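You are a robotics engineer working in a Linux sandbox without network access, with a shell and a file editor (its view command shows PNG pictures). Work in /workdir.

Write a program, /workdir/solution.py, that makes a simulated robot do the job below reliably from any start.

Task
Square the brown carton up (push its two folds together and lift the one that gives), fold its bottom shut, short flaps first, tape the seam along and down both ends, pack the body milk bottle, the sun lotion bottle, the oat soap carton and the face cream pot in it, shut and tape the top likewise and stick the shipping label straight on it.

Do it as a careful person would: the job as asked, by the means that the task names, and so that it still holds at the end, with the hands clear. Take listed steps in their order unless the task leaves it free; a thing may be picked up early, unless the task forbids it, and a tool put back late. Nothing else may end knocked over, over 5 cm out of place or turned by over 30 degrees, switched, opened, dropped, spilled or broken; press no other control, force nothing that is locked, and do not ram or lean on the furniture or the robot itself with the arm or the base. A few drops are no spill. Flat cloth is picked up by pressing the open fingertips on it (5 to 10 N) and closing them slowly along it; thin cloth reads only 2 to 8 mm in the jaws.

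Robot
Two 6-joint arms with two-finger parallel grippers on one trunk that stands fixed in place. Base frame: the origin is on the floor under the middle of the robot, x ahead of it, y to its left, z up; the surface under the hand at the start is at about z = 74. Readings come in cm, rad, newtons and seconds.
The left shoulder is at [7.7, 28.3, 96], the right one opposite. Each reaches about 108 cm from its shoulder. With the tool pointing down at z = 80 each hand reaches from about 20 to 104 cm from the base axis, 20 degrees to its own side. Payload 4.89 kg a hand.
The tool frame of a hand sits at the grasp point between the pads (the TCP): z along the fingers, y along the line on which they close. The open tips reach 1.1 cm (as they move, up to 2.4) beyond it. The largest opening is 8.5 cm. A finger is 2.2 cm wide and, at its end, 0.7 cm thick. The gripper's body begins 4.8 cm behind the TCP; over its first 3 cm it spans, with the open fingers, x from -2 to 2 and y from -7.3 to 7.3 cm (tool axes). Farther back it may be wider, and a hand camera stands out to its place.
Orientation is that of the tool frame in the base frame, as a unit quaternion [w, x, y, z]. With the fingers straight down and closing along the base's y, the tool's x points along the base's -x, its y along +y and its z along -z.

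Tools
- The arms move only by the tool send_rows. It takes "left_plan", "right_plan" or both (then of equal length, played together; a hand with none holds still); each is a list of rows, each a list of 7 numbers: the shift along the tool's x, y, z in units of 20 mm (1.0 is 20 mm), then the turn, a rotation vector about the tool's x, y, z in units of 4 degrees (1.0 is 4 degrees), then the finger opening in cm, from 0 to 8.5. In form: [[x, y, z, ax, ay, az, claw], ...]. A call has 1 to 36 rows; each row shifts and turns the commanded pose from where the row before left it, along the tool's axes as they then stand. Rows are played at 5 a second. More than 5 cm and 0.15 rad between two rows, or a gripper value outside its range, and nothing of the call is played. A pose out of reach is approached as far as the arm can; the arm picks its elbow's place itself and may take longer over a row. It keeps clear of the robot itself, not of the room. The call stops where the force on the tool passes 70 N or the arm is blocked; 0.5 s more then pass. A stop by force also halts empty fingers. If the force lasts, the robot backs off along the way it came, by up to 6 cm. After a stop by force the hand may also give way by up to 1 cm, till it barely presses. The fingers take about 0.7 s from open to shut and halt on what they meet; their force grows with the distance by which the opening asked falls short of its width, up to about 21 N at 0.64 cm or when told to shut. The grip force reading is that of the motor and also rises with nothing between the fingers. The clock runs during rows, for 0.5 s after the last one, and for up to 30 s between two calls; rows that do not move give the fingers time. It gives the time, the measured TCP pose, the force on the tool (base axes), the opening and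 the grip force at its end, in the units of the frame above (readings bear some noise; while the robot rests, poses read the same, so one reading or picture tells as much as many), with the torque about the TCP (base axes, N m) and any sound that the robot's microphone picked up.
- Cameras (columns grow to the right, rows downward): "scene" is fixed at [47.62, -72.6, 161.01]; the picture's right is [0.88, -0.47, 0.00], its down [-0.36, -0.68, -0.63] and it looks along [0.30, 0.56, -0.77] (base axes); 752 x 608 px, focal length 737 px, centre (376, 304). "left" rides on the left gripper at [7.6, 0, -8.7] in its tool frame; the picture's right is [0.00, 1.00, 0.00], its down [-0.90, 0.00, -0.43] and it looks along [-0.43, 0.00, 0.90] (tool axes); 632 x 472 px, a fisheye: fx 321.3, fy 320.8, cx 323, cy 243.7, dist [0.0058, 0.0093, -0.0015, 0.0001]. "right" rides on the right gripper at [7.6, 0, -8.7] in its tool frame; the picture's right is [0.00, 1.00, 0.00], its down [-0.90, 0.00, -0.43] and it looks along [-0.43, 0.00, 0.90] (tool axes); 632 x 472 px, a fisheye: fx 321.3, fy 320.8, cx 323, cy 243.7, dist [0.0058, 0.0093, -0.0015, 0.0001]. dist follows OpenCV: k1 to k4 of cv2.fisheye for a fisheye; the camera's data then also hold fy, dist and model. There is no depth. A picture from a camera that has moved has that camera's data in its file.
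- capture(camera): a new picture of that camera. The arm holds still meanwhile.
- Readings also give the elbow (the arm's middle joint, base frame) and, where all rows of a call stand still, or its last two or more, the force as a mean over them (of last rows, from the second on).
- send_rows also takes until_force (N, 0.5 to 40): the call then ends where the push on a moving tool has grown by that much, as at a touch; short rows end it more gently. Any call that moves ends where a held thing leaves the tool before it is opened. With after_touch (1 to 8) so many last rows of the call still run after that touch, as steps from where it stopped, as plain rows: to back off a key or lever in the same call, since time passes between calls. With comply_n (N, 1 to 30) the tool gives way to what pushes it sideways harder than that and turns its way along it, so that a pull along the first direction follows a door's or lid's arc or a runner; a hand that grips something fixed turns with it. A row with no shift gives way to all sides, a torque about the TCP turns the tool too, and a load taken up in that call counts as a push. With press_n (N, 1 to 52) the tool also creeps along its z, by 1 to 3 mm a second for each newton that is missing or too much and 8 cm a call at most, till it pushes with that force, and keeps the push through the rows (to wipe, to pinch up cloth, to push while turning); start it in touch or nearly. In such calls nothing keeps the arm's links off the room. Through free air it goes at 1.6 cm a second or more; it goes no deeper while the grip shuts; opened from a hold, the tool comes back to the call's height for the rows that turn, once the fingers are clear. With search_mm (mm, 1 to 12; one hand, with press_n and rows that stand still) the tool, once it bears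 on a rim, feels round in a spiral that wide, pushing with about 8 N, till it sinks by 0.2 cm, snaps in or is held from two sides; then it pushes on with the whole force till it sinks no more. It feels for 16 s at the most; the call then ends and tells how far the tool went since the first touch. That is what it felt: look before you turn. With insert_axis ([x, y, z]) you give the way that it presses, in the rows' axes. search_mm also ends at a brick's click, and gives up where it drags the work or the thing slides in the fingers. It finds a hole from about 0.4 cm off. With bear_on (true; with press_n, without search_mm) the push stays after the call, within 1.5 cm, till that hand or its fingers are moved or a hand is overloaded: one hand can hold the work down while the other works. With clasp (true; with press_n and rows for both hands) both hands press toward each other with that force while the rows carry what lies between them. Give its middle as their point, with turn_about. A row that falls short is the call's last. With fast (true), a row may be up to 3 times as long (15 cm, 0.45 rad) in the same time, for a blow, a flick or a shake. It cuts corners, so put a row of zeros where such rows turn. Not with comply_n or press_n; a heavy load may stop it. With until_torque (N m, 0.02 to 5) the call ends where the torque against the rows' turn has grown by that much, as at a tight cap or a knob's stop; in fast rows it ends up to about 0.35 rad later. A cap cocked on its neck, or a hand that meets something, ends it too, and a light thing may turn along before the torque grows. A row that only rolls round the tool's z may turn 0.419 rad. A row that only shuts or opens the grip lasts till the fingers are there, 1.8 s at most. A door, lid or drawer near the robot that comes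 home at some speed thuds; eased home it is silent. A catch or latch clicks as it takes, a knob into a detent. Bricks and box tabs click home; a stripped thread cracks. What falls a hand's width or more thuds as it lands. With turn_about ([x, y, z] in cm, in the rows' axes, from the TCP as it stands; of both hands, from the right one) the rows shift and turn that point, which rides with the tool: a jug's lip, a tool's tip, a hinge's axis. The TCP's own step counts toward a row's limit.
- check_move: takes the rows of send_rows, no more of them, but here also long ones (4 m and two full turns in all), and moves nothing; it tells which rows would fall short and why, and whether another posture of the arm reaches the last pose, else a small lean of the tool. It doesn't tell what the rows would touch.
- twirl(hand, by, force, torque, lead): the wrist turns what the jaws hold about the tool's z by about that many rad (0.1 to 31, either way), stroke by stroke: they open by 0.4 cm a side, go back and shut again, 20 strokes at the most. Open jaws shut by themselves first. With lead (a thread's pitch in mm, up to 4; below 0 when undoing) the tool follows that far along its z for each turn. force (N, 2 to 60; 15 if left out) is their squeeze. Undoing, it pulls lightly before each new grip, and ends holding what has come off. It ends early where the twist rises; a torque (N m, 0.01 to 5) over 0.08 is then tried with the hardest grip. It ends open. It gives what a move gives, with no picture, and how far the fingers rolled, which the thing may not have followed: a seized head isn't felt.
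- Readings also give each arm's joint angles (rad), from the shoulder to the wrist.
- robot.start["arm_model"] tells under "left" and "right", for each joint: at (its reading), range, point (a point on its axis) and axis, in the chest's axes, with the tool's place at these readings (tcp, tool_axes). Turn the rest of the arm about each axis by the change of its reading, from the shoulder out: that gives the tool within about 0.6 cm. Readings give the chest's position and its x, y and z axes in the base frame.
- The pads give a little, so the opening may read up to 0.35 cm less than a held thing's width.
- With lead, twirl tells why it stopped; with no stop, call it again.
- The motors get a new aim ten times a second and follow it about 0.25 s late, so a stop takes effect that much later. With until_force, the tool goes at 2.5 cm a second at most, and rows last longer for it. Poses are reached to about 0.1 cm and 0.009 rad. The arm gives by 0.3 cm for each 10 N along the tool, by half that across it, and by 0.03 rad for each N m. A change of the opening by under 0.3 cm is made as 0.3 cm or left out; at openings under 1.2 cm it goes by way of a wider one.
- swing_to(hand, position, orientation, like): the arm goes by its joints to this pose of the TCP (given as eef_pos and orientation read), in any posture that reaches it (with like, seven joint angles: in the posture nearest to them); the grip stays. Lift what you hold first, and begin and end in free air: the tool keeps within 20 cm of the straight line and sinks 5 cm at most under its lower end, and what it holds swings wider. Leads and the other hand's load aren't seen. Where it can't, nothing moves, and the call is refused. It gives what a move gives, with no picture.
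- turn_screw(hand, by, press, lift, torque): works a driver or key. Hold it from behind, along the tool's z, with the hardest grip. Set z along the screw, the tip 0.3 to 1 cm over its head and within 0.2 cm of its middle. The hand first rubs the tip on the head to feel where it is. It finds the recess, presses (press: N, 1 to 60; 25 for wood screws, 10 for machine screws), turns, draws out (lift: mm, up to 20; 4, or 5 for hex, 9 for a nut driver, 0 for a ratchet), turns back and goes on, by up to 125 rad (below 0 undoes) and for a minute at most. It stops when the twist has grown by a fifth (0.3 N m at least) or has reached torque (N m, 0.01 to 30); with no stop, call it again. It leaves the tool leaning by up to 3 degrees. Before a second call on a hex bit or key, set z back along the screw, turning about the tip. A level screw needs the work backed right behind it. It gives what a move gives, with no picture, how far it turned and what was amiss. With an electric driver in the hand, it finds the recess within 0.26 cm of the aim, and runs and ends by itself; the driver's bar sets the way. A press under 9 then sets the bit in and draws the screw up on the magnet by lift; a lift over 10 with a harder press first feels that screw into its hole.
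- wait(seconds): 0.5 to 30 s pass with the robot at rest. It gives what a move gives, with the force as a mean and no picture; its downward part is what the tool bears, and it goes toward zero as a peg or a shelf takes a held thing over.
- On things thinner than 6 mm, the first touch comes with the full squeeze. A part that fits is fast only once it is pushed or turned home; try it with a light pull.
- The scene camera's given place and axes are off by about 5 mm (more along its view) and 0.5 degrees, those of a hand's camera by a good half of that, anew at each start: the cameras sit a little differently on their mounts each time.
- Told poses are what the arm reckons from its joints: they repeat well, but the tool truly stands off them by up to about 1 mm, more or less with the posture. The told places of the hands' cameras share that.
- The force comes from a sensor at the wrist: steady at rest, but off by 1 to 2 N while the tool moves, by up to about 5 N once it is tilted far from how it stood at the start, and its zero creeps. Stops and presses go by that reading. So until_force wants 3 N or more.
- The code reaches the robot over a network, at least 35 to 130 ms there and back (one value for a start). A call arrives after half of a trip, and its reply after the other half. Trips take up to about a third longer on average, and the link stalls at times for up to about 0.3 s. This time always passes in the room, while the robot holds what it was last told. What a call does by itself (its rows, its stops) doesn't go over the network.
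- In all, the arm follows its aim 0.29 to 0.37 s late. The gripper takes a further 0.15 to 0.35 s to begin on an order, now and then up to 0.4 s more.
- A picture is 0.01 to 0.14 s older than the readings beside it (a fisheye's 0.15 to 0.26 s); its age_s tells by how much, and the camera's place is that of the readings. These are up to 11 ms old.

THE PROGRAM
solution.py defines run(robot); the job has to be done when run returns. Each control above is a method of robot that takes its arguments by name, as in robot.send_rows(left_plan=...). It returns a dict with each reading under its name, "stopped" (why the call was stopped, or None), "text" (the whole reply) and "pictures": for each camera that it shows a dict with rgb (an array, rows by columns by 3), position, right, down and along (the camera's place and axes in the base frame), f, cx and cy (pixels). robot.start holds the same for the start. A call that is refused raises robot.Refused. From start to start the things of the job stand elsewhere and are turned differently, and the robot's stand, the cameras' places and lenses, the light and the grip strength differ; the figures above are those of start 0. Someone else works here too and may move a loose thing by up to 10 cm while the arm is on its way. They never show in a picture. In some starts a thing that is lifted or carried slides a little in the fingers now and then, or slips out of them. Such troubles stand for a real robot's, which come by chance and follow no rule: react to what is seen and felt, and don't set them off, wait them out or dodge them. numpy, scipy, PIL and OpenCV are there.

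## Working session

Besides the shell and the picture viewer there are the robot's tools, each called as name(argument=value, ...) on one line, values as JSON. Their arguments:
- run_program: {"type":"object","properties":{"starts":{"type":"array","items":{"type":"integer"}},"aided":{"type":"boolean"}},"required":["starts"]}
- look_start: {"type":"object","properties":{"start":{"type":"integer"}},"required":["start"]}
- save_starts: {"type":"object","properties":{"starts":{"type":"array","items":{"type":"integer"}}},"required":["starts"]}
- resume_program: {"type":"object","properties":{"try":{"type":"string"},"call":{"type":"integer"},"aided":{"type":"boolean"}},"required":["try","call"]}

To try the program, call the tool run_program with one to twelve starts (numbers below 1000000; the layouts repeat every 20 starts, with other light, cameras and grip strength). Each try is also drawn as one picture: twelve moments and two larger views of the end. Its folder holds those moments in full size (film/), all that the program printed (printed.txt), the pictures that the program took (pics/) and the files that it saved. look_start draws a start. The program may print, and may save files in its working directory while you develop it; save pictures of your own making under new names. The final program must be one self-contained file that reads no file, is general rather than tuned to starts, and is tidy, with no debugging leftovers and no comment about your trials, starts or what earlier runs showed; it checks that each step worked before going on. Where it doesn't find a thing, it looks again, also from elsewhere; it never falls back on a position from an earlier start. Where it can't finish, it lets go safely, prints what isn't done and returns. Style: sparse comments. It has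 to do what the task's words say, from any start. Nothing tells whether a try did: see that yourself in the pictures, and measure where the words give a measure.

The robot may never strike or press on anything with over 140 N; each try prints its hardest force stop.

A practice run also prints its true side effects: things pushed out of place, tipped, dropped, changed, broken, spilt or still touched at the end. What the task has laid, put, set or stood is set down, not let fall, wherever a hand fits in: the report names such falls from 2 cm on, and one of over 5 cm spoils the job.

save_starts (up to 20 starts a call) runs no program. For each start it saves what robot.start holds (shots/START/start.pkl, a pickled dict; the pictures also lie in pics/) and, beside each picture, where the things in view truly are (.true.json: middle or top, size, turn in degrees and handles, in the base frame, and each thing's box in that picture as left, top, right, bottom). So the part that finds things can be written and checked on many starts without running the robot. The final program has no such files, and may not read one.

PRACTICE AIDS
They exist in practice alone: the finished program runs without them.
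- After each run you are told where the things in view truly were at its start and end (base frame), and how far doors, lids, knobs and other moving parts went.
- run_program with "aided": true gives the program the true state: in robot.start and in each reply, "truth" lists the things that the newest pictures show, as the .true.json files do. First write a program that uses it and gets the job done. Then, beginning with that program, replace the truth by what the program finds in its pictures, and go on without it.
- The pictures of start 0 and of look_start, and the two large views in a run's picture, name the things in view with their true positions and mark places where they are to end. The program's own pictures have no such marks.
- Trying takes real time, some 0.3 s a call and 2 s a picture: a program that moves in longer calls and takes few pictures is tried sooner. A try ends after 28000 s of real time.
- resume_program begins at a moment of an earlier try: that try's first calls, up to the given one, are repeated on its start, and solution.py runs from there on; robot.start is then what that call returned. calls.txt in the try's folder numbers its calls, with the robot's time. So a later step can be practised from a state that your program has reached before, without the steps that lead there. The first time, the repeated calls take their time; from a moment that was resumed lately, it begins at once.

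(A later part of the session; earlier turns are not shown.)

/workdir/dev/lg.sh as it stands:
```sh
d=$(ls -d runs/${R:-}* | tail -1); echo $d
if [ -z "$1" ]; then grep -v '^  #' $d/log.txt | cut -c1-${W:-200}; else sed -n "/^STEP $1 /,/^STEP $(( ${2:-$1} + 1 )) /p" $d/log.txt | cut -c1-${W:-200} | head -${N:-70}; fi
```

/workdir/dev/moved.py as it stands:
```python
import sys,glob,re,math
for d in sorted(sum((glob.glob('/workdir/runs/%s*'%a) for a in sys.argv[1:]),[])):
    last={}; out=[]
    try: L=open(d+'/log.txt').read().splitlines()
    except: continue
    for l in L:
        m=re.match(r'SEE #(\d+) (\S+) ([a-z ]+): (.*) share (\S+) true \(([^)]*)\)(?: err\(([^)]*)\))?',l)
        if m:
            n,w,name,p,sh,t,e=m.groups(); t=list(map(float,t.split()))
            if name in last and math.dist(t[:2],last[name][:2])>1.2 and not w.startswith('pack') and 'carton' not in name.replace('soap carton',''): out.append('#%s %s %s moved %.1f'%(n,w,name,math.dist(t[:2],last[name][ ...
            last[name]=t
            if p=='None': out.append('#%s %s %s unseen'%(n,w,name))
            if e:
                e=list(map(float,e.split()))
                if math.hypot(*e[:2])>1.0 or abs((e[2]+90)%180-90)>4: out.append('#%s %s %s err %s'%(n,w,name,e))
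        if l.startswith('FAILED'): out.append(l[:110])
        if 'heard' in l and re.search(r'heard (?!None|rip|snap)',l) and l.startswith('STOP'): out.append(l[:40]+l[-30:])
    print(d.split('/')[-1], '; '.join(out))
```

run_program(starts=[5,8,101,102,104,106,112,113], aided=true)

```text
start 5: the program ran to its end; ended at 912 s after 455 calls; force stops 0; side effects: none; picture: runs/042_start5/film.png
truly, at the start (base frame, cm): body milk bottle middle [62.4, 37.9, 75.7], turned 120.0 degrees; brown carton inside top [60.0, 14.7, 81.8], turned -110.0 degrees; sun lotion bottle middle [58.2, 45.1, 75.7], turned 120.0 degrees; oat soap carton middle [74.6, 44.9, 75.9], turned 120.0 degrees; face cream pot middle [70.4, 52.1, 76.4], turned 120.0 degrees; shipping label middle [63.2, -39.1, 81.5], turned -115.0 degrees; brown carton right wall middle [57.8, -4.2, 74.4], turned to 2.0 degrees (shut 90.0, open 0.0); brown carton back wall middle [59.0, -0.9, 75.1], turned to 178.0 degrees (shut 90.0, open 0.0); brown carton right bottom flap middle [49.8, -1.2, 74.4], turned to -0.0 degrees (shut 90.0, open 0.0); brown carton right top flap middle [65.7, -7.1, 74.4], turned to -0.0 degrees (shut 90.0, open 0.0); brown carton back bottom flap middle [50.6, 2.2, 75.1], turned to 0.0 degrees (shut 90.0, open 0.0); brown carton back top flap middle [67.3, -3.9, 75.1], turned to 0.0 degrees (shut 90.0, open 0.0); red tape gun middle [69.0, -21.5, 76.9], turned 3.0 degrees; yellow kit tray middle [66.0, 44.8, 74.9], turned 120.0 degrees; brown carton front bottom flap middle [55.9, 16.3, 74.2], turned to 0.0 degrees (shut 90.0, open 0.0); brown carton front top flap middle [72.5, 10.1, 74.2], turned to 0.0 degrees (shut 90.0, open 0.0)
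truly, at the end (base frame, cm): brown carton middle [57.1, -6.8, 79.2], turned 160.0 degrees; shipping label middle [63.2, -39.1, 81.5], turned -115.0 degrees; brown carton left top flap middle [66.2, -2.1, 83.9], turned to 90.0 degrees (shut 90.0, open 0.0); brown carton back top flap middle [60.3, 4.3, 84.3], turned to 90.3 degrees (shut 90.0, open 0.0); brown carton front top flap middle [58.3, -3.2, 84.3], turned to 90.3 degrees (shut 90.0, open 0.0); brown carton left wall middle [69.9, -3.2, 79.2], turned to 87.4 degrees (shut 90.0, open 0.0); brown carton right top flap middle [52.4, 3.1, 83.9], turned to 90.0 degrees (shut 90.0, open 0.0); brown carton back wall middle [61.6, 7.9, 79.2], turned to 92.6 degrees (shut 90.0, open 0.0)
truly, parts that move: brown carton right wall turns from 90 (shut) to 0 (open) degrees: 2 at the start, 2 to 135 on the way, 87.4 at the end; brown carton back wall turns from 90 (shut) to 0 (open) degrees: 178 at the start, 45 to 178 on the way, 92.6 at the end; brown carton right bottom flap turns from 90 (shut) to 0 (open) degrees: -0 at the start, -0.4 to 150.7 on the way, 89.7 at the end; brown carton right top flap turns from 90 (shut) to 0 (open) degrees: -0 at the start, -0 to 148.4 on the way, 90 at the end; brown carton back bottom flap turns from 90 (shut) to 0 (open) degrees: 0 at the start, 0 to 90.3 on the way, 90 at the end; brown carton back top flap turns from 90 (shut) to 0 (open) degrees: 0 at the start, -105.8 to 90.3 on the way, 90.3 at the end; brown carton front bottom flap turns from 90 (shut) to 0 (open) degrees: 0 at the start, 0 to 90.3 on the way, 90 at the end; brown carton front top flap turns from 90 (shut) to 0 (open) degrees: 0 at the start, -106.3 to 90.3 on the way, 90.3 at the end
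Trying again: the thing slipped out of the fingers
Trying again: the thing slipped out of the fingers
Trying again: I can't find the tape gun
Trying again: I can't find the tape gun
Stopped because I can't find the tape gun. Not done: tape the top; stick the label on.

start 8: the program ran to its end; ended at 875 s after 404 calls; force stops 0; side effects: none; picture: runs/042_start8/film.png
truly, at the start (base frame, cm): brown carton middle [54.8, 6.2, 74.2], turned -90.0 degrees; body milk bottle middle [70.2, 44.4, 75.7], turned -35.0 degrees; brown carton inside top [50.3, 6.2, 81.8], turned -90.0 degrees; sun lotion bottle middle [77.1, 39.6, 75.7], turned -35.0 degrees; oat soap carton middle [62.2, 32.8, 75.9], turned -35.0 degrees; face cream pot middle [69.1, 28.0, 76.4], turned -35.0 degrees; shipping label middle [56.3, -44.0, 81.5], turned -90.0 degrees; brown carton back wall middle [54.8, -8.8, 75.1], turned to 178.0 degrees (shut 90.0, open 0.0); brown carton right wall middle [54.8, -12.3, 74.4], turned to 2.0 degrees (shut 90.0, open 0.0); brown carton back top flap middle [63.7, -8.8, 75.1], turned to 0.0 degrees (shut 90.0, open 0.0); brown carton back bottom flap middle [45.9, -8.8, 75.1], turned to 0.0 degrees (shut 90.0, open 0.0); brown carton right top flap middle [63.3, -12.3, 74.4], turned to -0.0 degrees (shut 90.0, open 0.0); brown carton right bottom flap middle [46.3, -12.3, 74.4], turned to -0.0 degrees (shut 90.0, open 0.0); yellow kit tray middle [69.9, 36.6, 74.9], turned -35.0 degrees; red tape gun middle [56.8, -29.5, 76.9], turned 0.0 degrees; brown carton front top flap middle [63.7, 6.2, 74.2], turned to 0.0 degrees (shut 90.0, open 0.0)
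truly, at the end (base frame, cm): brown carton middle [57.3, -6.7, 79.2], turned 159.0 degrees; shipping label middle [59.1, -2.2, 84.5], turned -111.0 degrees; brown carton back top flap middle [60.9, 4.3, 84.3], turned to 90.2 degrees (shut 90.0, open 0.0); brown carton left top flap middle [66.6, -2.2, 83.9], turned to 90.0 degrees (shut 90.0, open 0.0); brown carton front top flap middle [58.7, -3.1, 84.3], turned to 90.3 degrees (shut 90.0, open 0.0); brown carton back wall middle [62.2, 7.9, 79.2], turned to 92.5 degrees (shut 90.0, open 0.0); brown carton right top flap middle [52.9, 3.4, 83.9], turned to 90.0 degrees (shut 90.0, open 0.0); red tape gun middle [56.8, -29.3, 76.9], turned 0.0 degrees; brown carton left wall middle [70.2, -3.4, 79.2], turned to 87.5 degrees (shut 90.0, open 0.0)
truly, parts that move: brown carton back wall turns from 90 (shut) to 0 (open) degrees: 178 at the start, 45 to 178 on the way, 92.5 at the end; brown carton right wall turns from 90 (shut) to 0 (open) degrees: 2 at the start, 2 to 135 on the way, 87.5 at the end; brown carton back top flap turns from 90 (shut) to 0 (open) degrees: 0 at the start, -105.3 to 90.3 on the way, 90.2 at the end; brown carton back bottom flap turns from 90 (shut) to 0 (open) degrees: 0 at the start, 0 to 90.3 on the way, 90 at the end; brown carton right top flap turns from 90 (shut) to 0 (open) degrees: -0 at the start, -0 to 147.4 on the way, 90 at the end; brown carton right bottom flap turns from 90 (shut) to 0 (open) degrees: -0 at the start, -0.3 to 150.3 on the way, 89.7 at the end; brown carton front top flap turns from 90 (shut) to 0 (open) degrees: 0 at the start, -107 to 90.3 on the way, 90.3 at the end; brown carton left wall turns from 90 (shut) to 0 (open) degrees: 2 at the start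, 2 to 135 on the way, 87.5 at the end
The carton is packed, taped and labelled.

start 101: the program ran to its end; ended at 857 s after 407 calls; force stops 0; side effects: none; picture: runs/042_start101/film.png
truly, at the start (base frame, cm): brown carton middle [62.9, 5.1, 74.2], turned -64.0 degrees; body milk bottle middle [71.4, 31.4, 75.7], turned 138.0 degrees; brown carton inside top [58.9, 3.2, 81.8], turned -64.0 degrees; sun lotion bottle middle [65.1, 37.0, 75.7], turned 138.0 degrees; oat soap carton middle [80.8, 41.8, 75.9], turned 138.0 degrees; face cream pot middle [74.6, 47.4, 76.4], turned 138.0 degrees; shipping label middle [61.0, -48.4, 81.5], turned -78.0 degrees; brown carton back bottom flap middle [61.4, -12.3, 75.1], turned to 0.0 degrees (shut 90.0, open 0.0); brown carton back wall middle [69.4, -8.4, 75.1], turned to 178.0 degrees (shut 90.0, open 0.0); red tape gun middle [66.0, -30.6, 76.9], turned 10.0 degrees; brown carton front bottom flap middle [54.9, 1.2, 74.2], turned to 0.0 degrees (shut 90.0, open 0.0); brown carton back top flap middle [77.4, -4.5, 75.1], turned to 0.0 degrees (shut 90.0, open 0.0); brown carton left bottom flap middle [53.7, 4.6, 74.8], turned to 0.0 degrees (shut 90.0, open 0.0); brown carton left wall middle [61.4, 8.3, 74.8], turned to 2.0 degrees (shut 90.0, open 0.0); brown carton front top flap middle [70.9, 9.0, 74.2], turned to 0.0 degrees (shut 90.0, open 0.0); brown carton left top flap middle [69.0, 12.0, 74.8], turned to 0.0 degrees (shut 90.0, open 0.0)
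truly, at the end (base frame, cm): brown carton middle [58.9, -7.1, 79.2], turned 159.0 degrees; shipping label middle [60.7, -2.7, 84.5], turned -111.0 degrees; brown carton back top flap middle [62.5, 3.9, 84.3], turned to 90.2 degrees (shut 90.0, open 0.0); brown carton front top flap middle [60.3, -3.6, 84.3], turned to 90.3 degrees (shut 90.0, open 0.0); brown carton left top flap middle [68.2, -2.7, 83.9], turned to 90.0 degrees (shut 90.0, open 0.0); brown carton right top flap middle [54.6, 3.0, 83.9], turned to 90.0 degrees (shut 90.0, open 0.0); brown carton back wall middle [63.9, 7.4, 79.2], turned to 92.5 degrees (shut 90.0, open 0.0); red tape gun middle [66.0, -30.3, 76.9], turned 11.0 degrees; brown carton left wall middle [71.8, -3.9, 79.2], turned to 87.5 degrees (shut 90.0, open 0.0)
truly, parts that move: brown carton back bottom flap turns from 90 (shut) to 0 (open) degrees: 0 at the start, 0 to 90.3 on the way, 90 at the end; brown carton back wall turns from 90 (shut) to 0 (open) degrees: 178 at the start, 45 to 178 on the way, 92.5 at the end; brown carton front bottom flap turns from 90 (shut) to 0 (open) degrees: 0 at the start, 0 to 90.3 on the way, 90 at the end; brown carton back top flap turns from 90 (shut) to 0 (open) degrees: 0 at the start, -106.4 to 90.3 on the way, 90.2 at the end; brown carton left bottom flap turns from 90 (shut) to 0 (open) degrees: 0 at the start, 0 to 150.1 on the way, 89.7 at the end; brown carton left wall turns from 90 (shut) to 0 (open) degrees: 2 at the start, 2 to 135 on the way, 87.5 at the end; brown carton front top flap turns from 90 (shut) to 0 (open) degrees: 0 at the start, -105.6 to 90.3 on the way, 90.3 at the end; brown carton left top flap turns from 90 (shut) to 0 (open) degrees: 0 at the start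, 0 to 147.1 on the way, 90 at the end
The carton is packed, taped and labelled.

start 102: the program ran to its end; ended at 857 s after 432 calls; force stops 0; side effects: none; picture: runs/042_start102/film.png
truly, at the start (base frame, cm): brown carton middle [57.5, 10.9, 74.2], turned -75.0 degrees; body milk bottle middle [67.9, 41.9, 75.7], turned -153.0 degrees; brown carton inside top [53.2, 9.7, 81.8], turned -75.0 degrees; sun lotion bottle middle [60.4, 38.2, 75.7], turned -153.0 degrees; oat soap carton middle [61.6, 54.5, 75.9], turned -153.0 degrees; face cream pot middle [54.1, 50.7, 76.4], turned -153.0 degrees; shipping label middle [55.0, -43.9, 81.5], turned -92.0 degrees; brown carton back wall middle [61.3, -3.6, 75.1], turned to 178.0 degrees (shut 90.0, open 0.0); brown carton back bottom flap middle [52.7, -5.9, 75.1], turned to 0.0 degrees (shut 90.0, open 0.0); brown carton right bottom flap middle [54.0, -9.2, 74.4], turned to -0.0 degrees (shut 90.0, open 0.0); brown carton front bottom flap middle [48.9, 8.6, 74.2], turned to 0.0 degrees (shut 90.0, open 0.0); brown carton back top flap middle [69.9, -1.3, 75.1], turned to 0.0 degrees (shut 90.0, open 0.0); brown carton left bottom flap middle [48.4, 12.1, 74.8], turned to 0.0 degrees (shut 90.0, open 0.0); brown carton left wall middle [56.6, 14.3, 74.8], turned to 2.0 degrees (shut 90.0, open 0.0); brown carton right top flap middle [70.4, -4.8, 74.4], turned to -0.0 degrees (shut 90.0, open 0.0); brown carton front top flap middle [66.0, 13.2, 74.2], turned to 0.0 degrees (shut 90.0, open 0.0)
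truly, at the end (base frame, cm): brown carton middle [57.3, -6.8, 79.2], turned 159.0 degrees; shipping label middle [58.9, -2.5, 84.5], turned -113.0 degrees; brown carton back top flap middle [60.8, 4.2, 84.3], turned to 90.2 degrees (shut 90.0, open 0.0); brown carton left top flap middle [66.5, -2.3, 83.9], turned to 90.0 degrees (shut 90.0, open 0.0); brown carton front top flap middle [58.6, -3.3, 84.3], turned to 90.3 degrees (shut 90.0, open 0.0); brown carton back wall middle [62.1, 7.7, 79.2], turned to 92.6 degrees (shut 90.0, open 0.0); brown carton right top flap middle [52.9, 3.2, 83.9], turned to 90.0 degrees (shut 90.0, open 0.0); red tape gun middle [56.5, -24.6, 76.9], turned 12.0 degrees; brown carton left wall middle [70.2, -3.5, 79.2], turned to 87.4 degrees (shut 90.0, open 0.0)
truly, parts that move: brown carton back wall turns from 90 (shut) to 0 (open) degrees: 178 at the start, 45 to 178 on the way, 92.6 at the end; brown carton back bottom flap turns from 90 (shut) to 0 (open) degrees: 0 at the start, 0 to 90.3 on the way, 90 at the end; brown carton right bottom flap turns from 90 (shut) to 0 (open) degrees: -0 at the start, -0.1 to 148.8 on the way, 89.7 at the end; brown carton front bottom flap turns from 90 (shut) to 0 (open) degrees: 0 at the start, 0 to 90.3 on the way, 90 at the end; brown carton back top flap turns from 90 (shut) to 0 (open) degrees: 0 at the start, -105.8 to 90.3 on the way, 90.2 at the end; brown carton left bottom flap turns from 90 (shut) to 0 (open) degrees: 0 at the start, -0.3 to 151.1 on the way, 89.7 at the end; brown carton left wall turns from 90 (shut) to 0 (open) degrees: 2 at the start, 2 to 135 on the way, 87.4 at the end; brown carton right top flap turns from 90 (shut) to 0 (open) degrees: -0 at the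 start, -0 to 147.6 on the way, 90 at the end
The carton is packed, taped and labelled.

start 104: the program ran to its end; ended at 825 s after 405 calls; force stops 0; side effects: none; picture: runs/042_start104/film.png
truly, at the start (base frame, cm): brown carton middle [62.6, 7.0, 74.2], turned -94.0 degrees; body milk bottle middle [72.1, 38.3, 75.7], turned -167.0 degrees; brown carton inside top [58.1, 7.4, 81.8], turned -94.0 degrees; sun lotion bottle middle [63.9, 36.4, 75.7], turned -167.0 degrees; oat soap carton middle [69.0, 52.0, 75.9], turned -167.0 degrees; face cream pot middle [60.8, 50.1, 76.4], turned -167.0 degrees; shipping label middle [60.1, -43.4, 81.5], turned -86.0 degrees; brown carton back bottom flap middle [52.6, -7.3, 75.1], turned to 0.0 degrees (shut 90.0, open 0.0); brown carton back wall middle [61.4, -7.9, 75.1], turned to 178.0 degrees (shut 90.0, open 0.0); brown carton front bottom flap middle [53.7, 7.7, 74.2], turned to 0.0 degrees (shut 90.0, open 0.0); brown carton left bottom flap middle [54.4, 11.2, 74.8], turned to 0.0 degrees (shut 90.0, open 0.0); brown carton left wall middle [62.9, 10.5, 74.8], turned to 2.0 degrees (shut 90.0, open 0.0); brown carton back top flap middle [70.3, -8.6, 75.1], turned to 0.0 degrees (shut 90.0, open 0.0); yellow kit tray middle [66.5, 43.8, 74.9], turned -167.0 degrees; brown carton front top flap middle [71.4, 6.3, 74.2], turned to 0.0 degrees (shut 90.0, open 0.0); brown carton left top flap middle [71.3, 9.9, 74.8], turned to 0.0 degrees (shut 90.0, open 0.0)
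truly, at the end (base frame, cm): brown carton middle [57.8, -7.2, 79.2], turned 160.0 degrees; shipping label middle [59.2, -3.5, 84.5], turned -110.0 degrees; brown carton back top flap middle [61.1, 3.9, 84.3], turned to 90.1 degrees (shut 90.0, open 0.0); brown carton left top flap middle [66.9, -2.5, 83.9], turned to 90.0 degrees (shut 90.0, open 0.0); brown carton front top flap middle [59.1, -3.6, 84.3], turned to 90.3 degrees (shut 90.0, open 0.0); red tape gun middle [69.3, -26.4, 76.9], turned 3.0 degrees; brown carton back wall middle [62.4, 7.5, 79.2], turned to 92.6 degrees (shut 90.0, open 0.0); brown carton right top flap middle [53.2, 2.8, 83.9], turned to 90.0 degrees (shut 90.0, open 0.0); brown carton left wall middle [70.6, -3.6, 79.2], turned to 87.4 degrees (shut 90.0, open 0.0)
truly, parts that move: brown carton back bottom flap turns from 90 (shut) to 0 (open) degrees: 0 at the start, 0 to 90.3 on the way, 90 at the end; brown carton back wall turns from 90 (shut) to 0 (open) degrees: 178 at the start, 45 to 178 on the way, 92.6 at the end; brown carton front bottom flap turns from 90 (shut) to 0 (open) degrees: 0 at the start, 0 to 90.3 on the way, 90 at the end; brown carton left bottom flap turns from 90 (shut) to 0 (open) degrees: 0 at the start, 0 to 149.1 on the way, 89.7 at the end; brown carton left wall turns from 90 (shut) to 0 (open) degrees: 2 at the start, 2 to 135 on the way, 87.4 at the end; brown carton back top flap turns from 90 (shut) to 0 (open) degrees: 0 at the start, -105 to 90.3 on the way, 90.1 at the end; brown carton front top flap turns from 90 (shut) to 0 (open) degrees: 0 at the start, -107 to 90.3 on the way, 90.3 at the end; brown carton left top flap turns from 90 (shut) to 0 (open) degrees: 0 at the start, 0 to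 147 on the way, 90 at the end
The carton is packed, taped and labelled.

start 106: the program ran to its end; ended at 847 s after 405 calls; force stops 0; side effects: none; picture: runs/042_start106/film.png
truly, at the start (base frame, cm): brown carton middle [65.6, 1.6, 74.2], turned -116.0 degrees; body milk bottle middle [67.1, 38.4, 75.7], turned -2.0 degrees; brown carton inside top [61.6, 3.6, 81.8], turned -116.0 degrees; sun lotion bottle middle [75.5, 38.1, 75.7], turned -2.0 degrees; oat soap carton middle [66.7, 24.3, 75.9], turned -2.0 degrees; face cream pot middle [75.1, 24.1, 76.4], turned -2.0 degrees; shipping label middle [62.3, -50.9, 81.5], turned -83.0 degrees; yellow kit tray middle [71.1, 31.7, 74.9], turned -2.0 degrees; brown carton back top flap middle [66.9, -15.8, 75.1], turned to 0.0 degrees (shut 90.0, open 0.0); brown carton back wall middle [58.9, -11.8, 75.1], turned to 178.0 degrees (shut 90.0, open 0.0); red tape gun middle [67.5, -32.5, 76.9], turned 14.0 degrees; brown carton back bottom flap middle [51.0, -7.9, 75.1], turned to 0.0 degrees (shut 90.0, open 0.0); brown carton front top flap middle [73.5, -2.3, 74.2], turned to 0.0 degrees (shut 90.0, open 0.0); brown carton left top flap middle [74.7, 1.0, 74.8], turned to 0.0 degrees (shut 90.0, open 0.0); brown carton left wall middle [67.1, 4.8, 74.8], turned to 2.0 degrees (shut 90.0, open 0.0); brown carton front bottom flap middle [57.6, 5.5, 74.2], turned to 0.0 degrees (shut 90.0, open 0.0)
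truly, at the end (base frame, cm): brown carton middle [57.6, -6.4, 79.2], turned 159.0 degrees; shipping label middle [59.1, -2.1, 84.5], turned -111.0 degrees; brown carton back top flap middle [61.1, 4.6, 84.3], turned to 90.3 degrees (shut 90.0, open 0.0); brown carton left top flap middle [66.8, -1.9, 83.9], turned to 90.0 degrees (shut 90.0, open 0.0); brown carton front top flap middle [58.9, -2.8, 84.3], turned to 90.3 degrees (shut 90.0, open 0.0); brown carton back wall middle [62.4, 8.2, 79.2], turned to 92.5 degrees (shut 90.0, open 0.0); red tape gun middle [67.8, -32.3, 76.9], turned 14.0 degrees; brown carton right top flap middle [53.2, 3.6, 83.9], turned to 90.0 degrees (shut 90.0, open 0.0); brown carton left wall middle [70.5, -3.1, 79.2], turned to 87.5 degrees (shut 90.0, open 0.0); yellow kit tray middle [71.1, 31.7, 74.9], turned -2.0 degrees
truly, parts that move: brown carton back top flap turns from 90 (shut) to 0 (open) degrees: 0 at the start, -107.6 to 90.3 on the way, 90.3 at the end; brown carton back wall turns from 90 (shut) to 0 (open) degrees: 178 at the start, 45 to 178 on the way, 92.5 at the end; brown carton back bottom flap turns from 90 (shut) to 0 (open) degrees: 0 at the start, 0 to 90.4 on the way, 90 at the end; brown carton front top flap turns from 90 (shut) to 0 (open) degrees: 0 at the start, -104.8 to 90.3 on the way, 90.3 at the end; brown carton left top flap turns from 90 (shut) to 0 (open) degrees: 0 at the start, 0 to 147.5 on the way, 90 at the end; brown carton left wall turns from 90 (shut) to 0 (open) degrees: 2 at the start, 2 to 135 on the way, 87.5 at the end; brown carton front bottom flap turns from 90 (shut) to 0 (open) degrees: 0 at the start, 0 to 90.4 on the way, 90 at the end; brown carton left bottom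 flap turns from 90 (shut) to 0 (open) degrees: 0 at the start, -0.1 to 150.8 on the way, 89.7 at the end
The carton is packed, taped and labelled.

start 112: the program ran to its end; ended at 610 s after 316 calls; force stops 0; side effects: none; picture: runs/042_start112/film.png
truly, at the start (base frame, cm): brown carton middle [68.0, 2.2, 74.2], turned -66.0 degrees; body milk bottle middle [74.5, 43.0, 75.7], turned 27.0 degrees; brown carton inside top [63.9, 0.4, 81.8], turned -66.0 degrees; sun lotion bottle middle [82.0, 46.8, 75.7], turned 27.0 degrees; oat soap carton middle [80.9, 30.5, 75.9], turned 27.0 degrees; face cream pot middle [88.4, 34.3, 76.4], turned 27.0 degrees; shipping label middle [69.8, -46.6, 81.5], turned -110.0 degrees; brown carton back bottom flap middle [66.0, -15.1, 75.1], turned to 0.0 degrees (shut 90.0, open 0.0); brown carton front bottom flap middle [59.9, -1.4, 74.2], turned to 0.0 degrees (shut 90.0, open 0.0); brown carton right bottom flap middle [67.8, -18.1, 74.4], turned to -0.0 degrees (shut 90.0, open 0.0); brown carton left bottom flap middle [58.8, 2.0, 74.8], turned to 0.0 degrees (shut 90.0, open 0.0); brown carton back wall middle [74.1, -11.5, 75.1], turned to 178.0 degrees (shut 90.0, open 0.0); brown carton right wall middle [75.5, -14.7, 74.4], turned to 2.0 degrees (shut 90.0, open 0.0); brown carton left wall middle [66.6, 5.4, 74.8], turned to 2.0 degrees (shut 90.0, open 0.0); yellow kit tray middle [81.3, 39.0, 74.9], turned 27.0 degrees; brown carton back top flap middle [82.2, -7.9, 75.1], turned to 0.0 degrees (shut 90.0, open 0.0)
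truly, at the end (base frame, cm): brown carton middle [63.2, -7.3, 79.2], turned 160.0 degrees; body milk bottle middle [58.2, 2.2, 76.0], turned -22.0 degrees; brown carton inside top [65.8, -0.1, 74.8], turned 160.0 degrees; sun lotion bottle middle [72.6, -2.5, 76.0], turned -9.0 degrees; oat soap carton middle [81.9, 33.3, 75.9], turned 27.0 degrees; face cream pot middle [88.6, 34.4, 76.4], turned 28.0 degrees; shipping label middle [69.8, -46.6, 81.5], turned -110.0 degrees; brown carton front top flap middle [62.1, -10.5, 86.2], turned to -60.3 degrees (shut 90.0, open 0.0); brown carton left top flap middle [76.0, -3.8, 87.7], turned to 0.0 degrees (shut 90.0, open 0.0); brown carton right top flap middle [55.0, 3.8, 87.7], turned to 0.1 degrees (shut 90.0, open 0.0); yellow kit tray middle [81.3, 39.0, 74.9], turned 27.0 degrees; brown carton back top flap middle [68.9, 10.5, 86.2], turned to -60.7 degrees (shut 90.0, open 0.0); brown carton left wall middle [76.0, -3.8, 79.2], turned to 87.5 degrees (shut 90.0, open 0.0); brown carton right wall middle [55.0, 3.8, 79.2], turned to 87.5 degrees (shut 90.0, open 0.0); brown carton back wall middle [67.8, 7.3, 79.2], turned to 92.5 degrees (shut 90.0, open 0.0); brown carton front bottom flap middle [64.5, -3.7, 74.2], turned to 90.1 degrees (shut 90.0, open 0.0)
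truly, parts that move: brown carton back bottom flap turns from 90 (shut) to 0 (open) degrees: 0 at the start, 0 to 90.4 on the way, 90 at the end; brown carton front bottom flap turns from 90 (shut) to 0 (open) degrees: 0 at the start, 0 to 90.4 on the way, 90.1 at the end; brown carton right bottom flap turns from 90 (shut) to 0 (open) degrees: -0 at the start, -0.3 to 149.6 on the way, 89.8 at the end; brown carton left bottom flap turns from 90 (shut) to 0 (open) degrees: 0 at the start, 0 to 151.5 on the way, 89.8 at the end; brown carton back wall turns from 90 (shut) to 0 (open) degrees: 178 at the start, 45.6 to 178 on the way, 92.5 at the end; brown carton right wall turns from 90 (shut) to 0 (open) degrees: 2 at the start, 2 to 134.4 on the way, 87.5 at the end; brown carton left wall turns from 90 (shut) to 0 (open) degrees: 2 at the start, 2 to 134.4 on the way, 87.5 at the end; brown carton back top flap turns from 90 (shut) to 0 (open) degrees: 0 at the start, -105.7 to 2.4 on the way, -60.7 at the end
Trying again: there is no room beside the oat soap carton
Trying again: there is no room beside the oat soap carton
Trying again: there is no room beside the oat soap carton
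Stopped because there is no room beside the oat soap carton. Not done: pack the oat soap carton; pack the face cream pot; fold the top's short flaps; fold the top's long flaps; tape the top; stick the label on.

start 113: the program ran to its end; ended at 885 s after 410 calls; force stops 0; side effects: none; picture: runs/042_start113/film.png
truly, at the start (base frame, cm): body milk bottle middle [71.8, 36.1, 75.7], turned -152.0 degrees; brown carton inside top [66.0, 8.9, 81.8], turned -111.0 degrees; sun lotion bottle middle [64.4, 32.2, 75.7], turned -152.0 degrees; oat soap carton middle [65.2, 48.5, 75.9], turned -152.0 degrees; face cream pot middle [57.8, 44.6, 76.4], turned -152.0 degrees; shipping label middle [66.9, -48.3, 81.5], turned -92.0 degrees; brown carton back bottom flap middle [56.6, -3.6, 75.1], turned to 0.0 degrees (shut 90.0, open 0.0); brown carton right bottom flap middle [55.7, -7.0, 74.4], turned to -0.0 degrees (shut 90.0, open 0.0); brown carton back wall middle [64.9, -6.7, 75.1], turned to 178.0 degrees (shut 90.0, open 0.0); brown carton right wall middle [63.7, -10.0, 74.4], turned to 2.0 degrees (shut 90.0, open 0.0); yellow kit tray middle [65.0, 39.9, 74.9], turned -152.0 degrees; brown carton back top flap middle [73.2, -9.8, 75.1], turned to 0.0 degrees (shut 90.0, open 0.0); brown carton right top flap middle [71.6, -13.0, 74.4], turned to -0.0 degrees (shut 90.0, open 0.0); brown carton front bottom flap middle [61.9, 10.5, 74.2], turned to 0.0 degrees (shut 90.0, open 0.0); brown carton left bottom flap middle [63.5, 13.6, 74.8], turned to 0.0 degrees (shut 90.0, open 0.0); brown carton left wall middle [71.4, 10.6, 74.8], turned to 2.0 degrees (shut 90.0, open 0.0)
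truly, at the end (base frame, cm): brown carton middle [57.7, -6.9, 79.2], turned 160.0 degrees; shipping label middle [59.4, -2.5, 84.5], turned -111.0 degrees; brown carton back top flap middle [61.0, 4.2, 84.3], turned to 90.2 degrees (shut 90.0, open 0.0); brown carton left top flap middle [66.9, -2.2, 83.9], turned to 89.9 degrees (shut 90.0, open 0.0); brown carton front top flap middle [59.0, -3.3, 84.3], turned to 90.2 degrees (shut 90.0, open 0.0); red tape gun middle [64.9, -30.4, 76.9], turned -7.0 degrees; brown carton back wall middle [62.3, 7.7, 79.2], turned to 92.5 degrees (shut 90.0, open 0.0); brown carton left wall middle [70.5, -3.4, 79.2], turned to 87.5 degrees (shut 90.0, open 0.0); brown carton right top flap middle [53.1, 3.1, 83.9], turned to 89.9 degrees (shut 90.0, open 0.0)
truly, parts that move: brown carton back bottom flap turns from 90 (shut) to 0 (open) degrees: 0 at the start, 0 to 90.3 on the way, 90 at the end; brown carton right bottom flap turns from 90 (shut) to 0 (open) degrees: -0 at the start, -0.4 to 149.8 on the way, 89.7 at the end; brown carton back wall turns from 90 (shut) to 0 (open) degrees: 178 at the start, 45 to 178 on the way, 92.5 at the end; brown carton right wall turns from 90 (shut) to 0 (open) degrees: 2 at the start, 2 to 135 on the way, 87.5 at the end; brown carton back top flap turns from 90 (shut) to 0 (open) degrees: 0 at the start, -105.3 to 90.3 on the way, 90.2 at the end; brown carton right top flap turns from 90 (shut) to 0 (open) degrees: -0 at the start, -0 to 146.7 on the way, 89.9 at the end; brown carton front bottom flap turns from 90 (shut) to 0 (open) degrees: 0 at the start, 0 to 90.3 on the way, 90 at the end; brown carton left bottom flap turns from 90 (shut) to 0 (open) degrees: 0 at the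 start, -0.2 to 150.7 on the way, 89.7 at the end
The carton is packed, taped and labelled.
```

```bash
cd /workdir && R=042_start5 W=210 N=45 dev/lg.sh 16
```

```text
runs/042_start5
STEP 16 tape the top: call 327, 706 s
  #328 711s tape:489 l(51.3 3.2 92.5) F(-2.0 -0.8 1.5) g8.5 r(66.6 -20.7 101.1) F(-0.4 -0.2 -0.4) g8.5 C(57.0 -6.8 79.2)160/90 mid(59.25 0.55 79.20) W88 Fb90 Bb90 Rb90 Ft47 Bt47 Lt89 Rt90 
  #329 714s tape:491 l(51.1 3.3 86.3) F(-0.2 -1.2 14.1) g7.2 C(57.0 -6.8 79.2)160/90 mid(59.25 0.55 79.20) Fb90 Bb90 Lb90 Rb90 Ft90 Bt90 Lt90 Rt90 
  #330 715s find:110 r(66.5 -20.6 101.1) F(-0.2 0.1 -0.2) g8.5 C(57.0 -6.8 79.2)160/90 mid(59.25 0.55 79.20) Fb90 Bb90 Lb90 Rb90 Ft90 Bt90 Lt90 Rt90 
  #331 716s find:111 wait l(51.1 3.3 86.3) F(-0.5 -0.9 14.3) g7.2 C(57.0 -6.8 79.2)160/90 mid(59.25 0.55 79.20) Fb90 Bb90 Lb90 Rb90 Ft90 Bt90 Lt90 Rt90 
SEE #332 find:111 tape gun: (72.5 -20.2 3.7) share 0.78 true None  (0.1s)
  #333 719s take_gun:391 r(62.9 -23.3 83.9) F(0.2 -0.5 1.1) g8.5 C(57.0 -6.8 79.2)160/90 mid(59.25 0.55 79.20) Fb90 Bb90 Rb90 Ft90 Bt90 Lt90 Rt90 
  #334 720s take_gun:392 wait l(51.1 3.3 86.3) F(-1.0 -0.8 14.5) g7.2 C(57.0 -6.8 79.2)160/90 mid(59.25 0.55 79.20) Fb90 Bb90 Rb90 Ft90 Bt90 Lt90 Rt90 
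SEE #335 take_gun:392 tape gun: (72.4 -20.0 5.7) share 0.87 true (72.3 -20.3 4.0) err(0.09 0.26 1.65) (0.1s)
  #336 724s take_gun:395 r(62.9 -23.2 76.9) F(0.5 -0.5 1.3) g5.0 C(57.0 -6.8 79.2)160/90 mid(59.25 0.55 79.20) Fb90 Bb90 Rb90 Ft90 Bt90 Lt90 Rt90 
  #337 726s take_gun:397 r(62.8 -23.2 77.0) F(0.3 -0.4 1.4) g2.2 C(57.0 -6.8 79.2)160/90 mid(59.25 0.55 79.20) Fb90 Bb90 Rb90 Ft90 Bt90 Lt90 Rt90 
  #338 727s take_gun:397 wait l(51.1 3.3 86.3) F(-1.0 -0.9 14.4) g7.2 C(57.0 -6.8 79.2)160/90 mid(59.25 0.55 79.20) Fb90 Bb90 Rb90 Ft90 Bt90 Lt90 Rt90 
  #339 730s take_gun:398 r(62.8 -23.2 98.2) F(-0.3 -0.4 -3.8) g2.2 C(57.0 -6.8 79.2)160/90 mid(59.25 0.55 79.20) Fb90 Bb90 Rb90 Ft90 Bt90 Lt90 Rt90 
  #340 735s lay_tape:429 r(77.3 -5.5 113.7) F(-0.1 0.2 -3.8) g2.2 C(57.0 -6.8 79.2)160/90 mid(59.25 0.55 79.20) Fb90 Bb90 Rb90 Ft90 Bt90 Lt90 Rt90 
  #341 737s lay_tape:431 r(76.3 -5.1 106.8) F(0.2 0.0 -3.6) g2.2 C(57.0 -6.8 79.2)160/90 mid(59.25 0.55 79.20) Fb90 Bb90 Rb90 Ft90 Bt90 Lt90 Rt90 
  #342 738s see_roller:410 wait l(51.1 3.3 86.3) F(-1.3 -0.8 14.6) g7.2 r(76.3 -5.1 106.8) F(0.2 -0.0 -3.5) g2.2 C(57.0 -6.8 79.2)160/90 mid(59.25 0.55 79.20) Fb90 Bb90 Rb90 Ft90 Bt90 Lt90 Rt90 
FIT #343 see_roller:419 (10.08 20.60) share 0.94 | C(57.0 -6.8 79.2)160/90 mid(59.25 0.55 79.20) Fb90 Bb90 Lb90 Rb90 Ft90 Bt90 Lt90 Rt90 (0.0s)
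GUN true sag 10.5 grip (-20.54 3.50 -0.30)
  #344 739s lay_tape:431 r(76.3 -5.1 107.1) F(-0.2 0.4 -3.9) g2.2 C(57.0 -6.8 79.2)160/90 mid(59.25 0.55 79.20) Fb90 Bb90 Lb90 Rb90 Ft90 Bt90 Lt90 Rt90 
  #345 740s see_roller:410 wait l(51.1 3.3 86.3) F(-1.4 -0.8 14.6) g7.2 r(76.3 -5.1 107.1) F(0.0 0.5 -3.8) g2.2 C(57.0 -6.8 79.2)160/90 mid(59.25 0.55 79.20) Fb90 Bb90 Lb90 Rb90 Ft90 Bt90 Lt90 Rt90 
FIT #346 see_roller:419 (10.23 20.43) share 0.90 | C(57.0 -6.8 79.2)160/90 mid(59.25 0.55 79.20) Fb90 Bb90 Lb90 Rb90 Ft90 Bt90 Lt90 Rt90 (0.0s)
GUN true sag 10.5 grip (-20.55 3.43 -0.30)
  #347 742s roll:437 r(76.3 -5.2 100.4) F(-0.3 0.6 -3.3) g2.2 C(57.0 -6.8 79.2)160/90 mid(59.25 0.55 79.20) Fb90 Bb90 Lb90 Rb90 Ft90 Bt90 Lt90 Rt90 
  #348 743s lay_tape:453 wait l(51.1 3.3 86.3) F(-1.4 -0.7 14.6) g7.2 r(76.3 -5.2 100.4) F(-0.3 0.4 -3.2) g2.2 C(57.0 -6.8 79.2)160/90 mid(59.25 0.55 79.20) Fb90 Bb90 Lb90 Rb90 Ft90 Bt90 Lt90 Rt90 
STOP #349 745s roll:437 of 9 rows: None heard rip
  #349 745s roll:437 r(73.2 -4.1 100.5) F(6.6 -0.9 -3.9) g2.2 C(56.9 -6.8 79.2)160/90 mid(59.20 0.55 79.20) Fb90 Bb90 Lb90 Rb90 Ft90 Bt90 Lt90 Rt90 ['heard:rip']
  #350 746s bear:444 wait l(51.1 3.3 86.3) F(-2.0 -0.6 14.8) g7.2 r(73.1 -4.1 100.5) F(6.5 -1.0 -4.0) g2.2 C(56.9 -6.8 79.2)160/90 mid(59.20 0.55 79.20) Fb90 Bb90 Lb90 Rb90 Ft90 Bt90 Lt90 Rt90 
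STOP #351 750s roll:437 of 12 rows: None heard rip, rip
  #351 750s roll:437 r(69.0 -2.7 105.0) F(5.8 -1.7 -3.1) g2.2 C(56.9 -6.8 79.2)160/90 mid(59.20 0.55 79.20) Fb90 Bb90 Lb90 Rb90 Ft90 Bt90 Lt90 Rt90 ['heard:rip, rip']
STOP #352 752s roll:437 of 10 rows: None heard rip
  #352 752s roll:437 r(67.5 -2.1 106.4) F(2.4 -0.4 1.5) g2.2 C(56.9 -6.8 79.2)160/90 mid(59.20 0.55 79.20) Fb90 Bb90 Lb90 Rb90 Ft90 Bt90 Lt90 Rt90 ['heard:rip']
  #353 754s roll:437 r(66.4 -1.9 106.4) F(1.1 -0.5 7.2) g2.2 C(56.9 -6.8 79.2)160/90 mid(59.20 0.55 79.20) Fb90 Bb90 Lb90 Rb90 Ft90 Bt90 Lt90 Rt90 
  #354 755s bear:444 wait l(51.1 3.3 86.3) F(-1.6 -0.7 14.3) g7.2 r(66.4 -1.9 106.4) F(1.2 -0.6 7.1) g2.2 C(56.9 -6.8 79.2)160/90 mid(59.20 0.55 79.20) Fb90 Bb90 Lb90 Rb90 Ft90 Bt90 Lt90 Rt90 
  #355 756s roll:437 r(66.5 -1.8 106.4) F(1.2 -0.7 5.1) g2.2 C(56.9 -6.8 79.2)160/90 mid(59.20 0.55 79.20) Fb90 Bb90 Lb90 Rb90 Ft90 Bt90 Lt90 Rt90 
  #356 757s bear:444 wait l(51.1 3.3 86.3) F(-1.7 -0.7 14.4) g7.2 r(66.4 -1.8 106.4) F(1.0 -0.4 4.8) g2.2 C(56.9 -6.8 79.2)160/90 mid(59.20 0.55 79.20) Fb90 Bb90 Lb90 Rb90 Ft90 Bt90 Lt90 Rt90 
STOP #357 760s roll:437 of 10 rows: None heard rip, rip
  #357 760s roll:437 r(59.5 0.6 106.1) F(1.0 0.1 3.4) g2.2 C(56.9 -6.8 79.2)160/90 mid(59.20 0.55 79.20) Fb90 Bb90 Lb90 Rb90 Ft90 Bt90 Lt90 Rt90 ['heard:rip, rip']
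STOP #358 761s lay_tape:463 of 23 rows: stopped in row 3 (left hand): the held thing left the tool; the commanded pose is now the measured one heard None
  #359 762s lay_tape:463 wait  C(56.9 -6.8 79.2)160/90 mid(59.20 0.55 79.20) Fb90 Bb90 Lb90 Rb90 Ft90 Bt90 Lt90 Rt90 
  #360 768s lay_tape:463 l(62.6 6.7 89.3) F(-0.3 -1.2 1.6) g5.0 C(56.9 -6.8 79.2)160/90 mid(59.20 0.55 79.20) W88 Bb90 Lb90 Rb90 Ft90 Bt90 Lt90 Rt90 
  #361 769s lay_tape:465 l(62.6 6.7 86.7) F(-3.9 -1.7 20.9) g5.2 C(56.9 -6.8 79.2)160/90 mid(59.20 0.55 79.20) W88 Bb90 Lb90 Rb90 Ft90 Bt90 Lt90 Rt90 
STOP #362 776s roll:437 of 30 rows: None heard rip, rip, rip, rip, rip
  #362 776s roll:437 r(35.5 8.8 99.8) F(1.4 -0.1 2.9) g2.2 C(56.9 -6.8 79.2)160/90 mid(59.20 0.55 79.20) W88 Bb90 Lb90 Rb90 Ft90 Bt90 Lt90 Rt90 ['heard:rip, rip, rip, rip, rip']
  #363 779s roll:437 r(31.5 10.3 96.3) F(-0.2 0.0 -2.1) g2.2 C(56.9 -6.8 79.2)160/90 mid(59.20 0.55 79.20) W88 Bb90 Lb90 Rb90 Ft90 Bt90 Lt90 Rt90 
  #364 780s lay_tape:468 wait l(62.6 6.7 86.7) F(-3.7 -1.7 21.1) g5.2 C(56.9 -6.8 79.2)160/90 mid(59.20 0.55 79.20) W88 Bb90 Lb90 Rb90 Ft90 Bt90 Lt90 Rt90 
```

```bash
cd /workdir && R=042_start112 W=230 N=40 dev/lg.sh 12 | cut -c1-230 | sed 's/ C(.*Bt-[0-9]*//' ; python3 dev/moved.py 042
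```

```text
runs/042_start112
STEP 12 pack the oat soap carton: call 229, 474 s
  #230 477s see_carton:128 l(69.1 10.3 110.9) F(-0.9 -1.0 -0.5) g8.5 r(62.0 -10.5 110.8) F(-0.6 0.4 -0.8) g8.5 
  #231 478s see_carton:130 wait  
FIT #233 see_carton:137 (65.40 -0.07 161.25 1.58 -0.12 -63.26 -63.76) share 0.94 | (0.3s)
FIT #233 see_carton:137 (65.40 -0.07 161.25 1.58 -0.12 -63.26 -63.76) share 0.94 | (0.2s)
  #234 481s part_bottles:537 l(64.8 -1.9 82.6) F(0.4 -0.1 0.7) g0.0 C(63.2 -7.3 79.2)160/90 mid(65.50 0.00 79.20) W88 Fb90 Bb90 Lb90 Rb90 Ft-60 
  #235 484s part_bottles:538 l(64.8 -1.8 78.6) F(-0.3 -0.2 0.9) g0.0 C(63.2 -7.3 79.2)160/90 mid(65.50 0.00 79.20) W88 Fb90 Bb90 Lb90 Rb90 Ft-60 
  #236 486s part_bottles:541 l(65.0 -1.9 77.5) F(-0.7 0.2 7.5) g8.7 C(63.2 -7.3 79.2)160/90 mid(65.50 0.00 79.20) W88 Fb90 Bb90 Lb90 Rb90 Ft-60 
  #237 488s part_bottles:543 l(64.9 -1.9 77.1) F(0.1 -0.2 2.5) g6.0 C(63.2 -7.3 79.2)160/90 mid(65.50 0.00 79.20) W88 Fb90 Bb90 Lb90 Rb90 Ft-60 
  #238 490s part_bottles:544 l(64.8 -1.8 97.1) F(0.3 0.0 -0.8) g6.0 
  #239 493s find:110 l(81.3 39.3 101.0) F(-0.1 -0.3 0.2) g8.5 
  #240 494s find:111 wait  
SEE #241 find:111 oat soap carton: (81.0 30.2 -63.1) share 0.89 true (80.9 30.5 117.0) err(-0.26 0.07 -0.13) (0.0s)
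  #242 497s take:516 l(80.8 30.2 81.5) F(-0.2 -0.3 0.1) g8.5 
  #243 498s take:518 wait  
SEE #244 take:518 oat soap carton: (82.0 33.2 -62.3) share 0.97 true (81.9 33.3 117.0) err(-0.12 -0.04 0.67) (0.0s)
  #245 500s take:516 l(82.0 33.3 81.5) F(-0.3 0.1 0.2) g8.5 
  #246 502s take:518 wait  
SEE #247 take:518 oat soap carton: (81.9 33.3 -62.6) share 0.97 true (81.9 33.3 117.0) err(-0.01 -0.03 0.44) (0.1s)
  #248 503s take:525 l(82.0 33.2 81.5) F(0.2 0.1 -0.1) g7.3 
  #249 505s take:526 l(82.0 33.3 79.8) F(-0.5 -0.4 1.5) g7.4 ['stopped in row 6 (left hand): the force on the tool changed by as much as was asked; the c']
FAILED #249 take:526: there is no room beside the oat soap carton
  #250 506s let_go:70 l(82.0 33.3 79.8) F(-0.3 0.1 0.7) g8.5 
  #251 509s let_go:72 l(82.1 33.3 106.0) F(0.1 -0.1 -0.4) g8.5 
  #252 510s let_go:70 r(62.0 -10.5 110.8) F(-1.2 0.3 -0.5) g8.5 
  #253 511s let_go:72 r(61.7 -11.2 112.7) F(-0.6 0.8 -0.4) g8.5 
  #254 513s see_carton:128 l(69.1 10.4 111.0) F(-1.0 -0.2 -0.8) g8.5 r(61.9 -10.5 110.9) F(-1.1 0.9 -0.2) g8.5 
  #255 514s see_carton:130 wait  
FIT #257 see_carton:137 (65.48 -0.04 161.37 0.73 0.55 -63.55 -62.45) share 0.94 | (0.3s)
FIT #257 see_carton:137 (65.48 -0.14 161.29 0.68 0.80 -63.03 -63.76) share 0.95 | (0.2s)
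  #258 518s part_bottles:537 l(64.8 -1.7 82.5) F(-0.3 -0.3 0.2) g0.0 C(63.2 -7.3 79.2)160/90 mid(65.50 0.00 79.20) W88 Fb90 Bb90 Lb90 Rb90 Ft-60 
  #259 520s part_bottles:538 l(64.7 -1.6 78.5) F(0.3 0.5 0.5) g0.0 C(63.2 -7.3 79.2)160/90 mid(65.50 0.00 79.20) W88 Fb90 Bb90 Lb90 Rb90 Ft-60 
  #260 522s part_bottles:541 l(64.9 -1.7 77.2) F(-1.4 0.5 3.9) g8.5 C(63.2 -7.3 79.2)160/90 mid(65.50 0.00 79.20) W88 Fb90 Bb90 Lb90 Rb90 Ft-60 
  #261 524s part_bottles:543 l(64.8 -1.7 77.0) F(-0.6 0.0 1.6) g6.0 C(63.2 -7.3 79.2)160/90 mid(65.50 0.00 79.20) W88 Fb90 Bb90 Lb90 Rb90 Ft-60 
  #262 526s part_bottles:544 l(64.8 -1.7 97.0) F(0.3 -0.1 -0.3) g6.0 
  #263 529s find:110 l(82.0 33.4 101.1) F(-0.2 -0.3 0.1) g8.5 
  #264 530s find:111 wait  
SEE #265 find:111 oat soap carton: (81.9 33.5 -62.7) share 0.97 true (81.9 33.3 117.0) err(0.17 -0.05 0.28) (0.1s)
  #266 533s take:516 l(81.8 33.4 81.5) F(0.1 0.6 0.2) g8.5 
  #267 534s take:518 wait  
042_start101 
042_start102 #4 search:99 tape gun unseen; #8 search:99 tape gun unseen; #16 search:99 tape gun unseen; #20 search:99 tape gun unseen; #32 search:99 tape gun unseen; #36 search:99 tape gun unseen
042_start104 
042_start106 #102 take_gun:392 tape gun err [0.42, 0.27, -173.5]
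042_start112 #244 take:518 oat soap carton moved 3.0; FAILED #249 take:526: there is no room beside the oat soap carton; FAILED #270 take:526: there is no room beside the oat soap carton; FAILED #291 take:526: there is no room beside the oat soap carton; FAILED #312 take:526: there is no room beside the oat soap carton
042_start113 
042_start5 #277 find:111 face cream pot moved 2.4; STOP #372 798s put_back:80 of 23 rows: sow the measured one heard thud; #391 search:99 tape gun moved 7.5; #391 search:99 tape gun unseen; #395 search:99 tape gun unseen; #399 search:99 tape gun unseen; #417 search:99 tape gun unseen; #421 search:99 tape gun unseen; #425 search:99 tape gun unseen; #443 search:99 tape gun unseen; #447 search:99 tape gun unseen; #451 search:99 tape gun unseen
042_start8 
```

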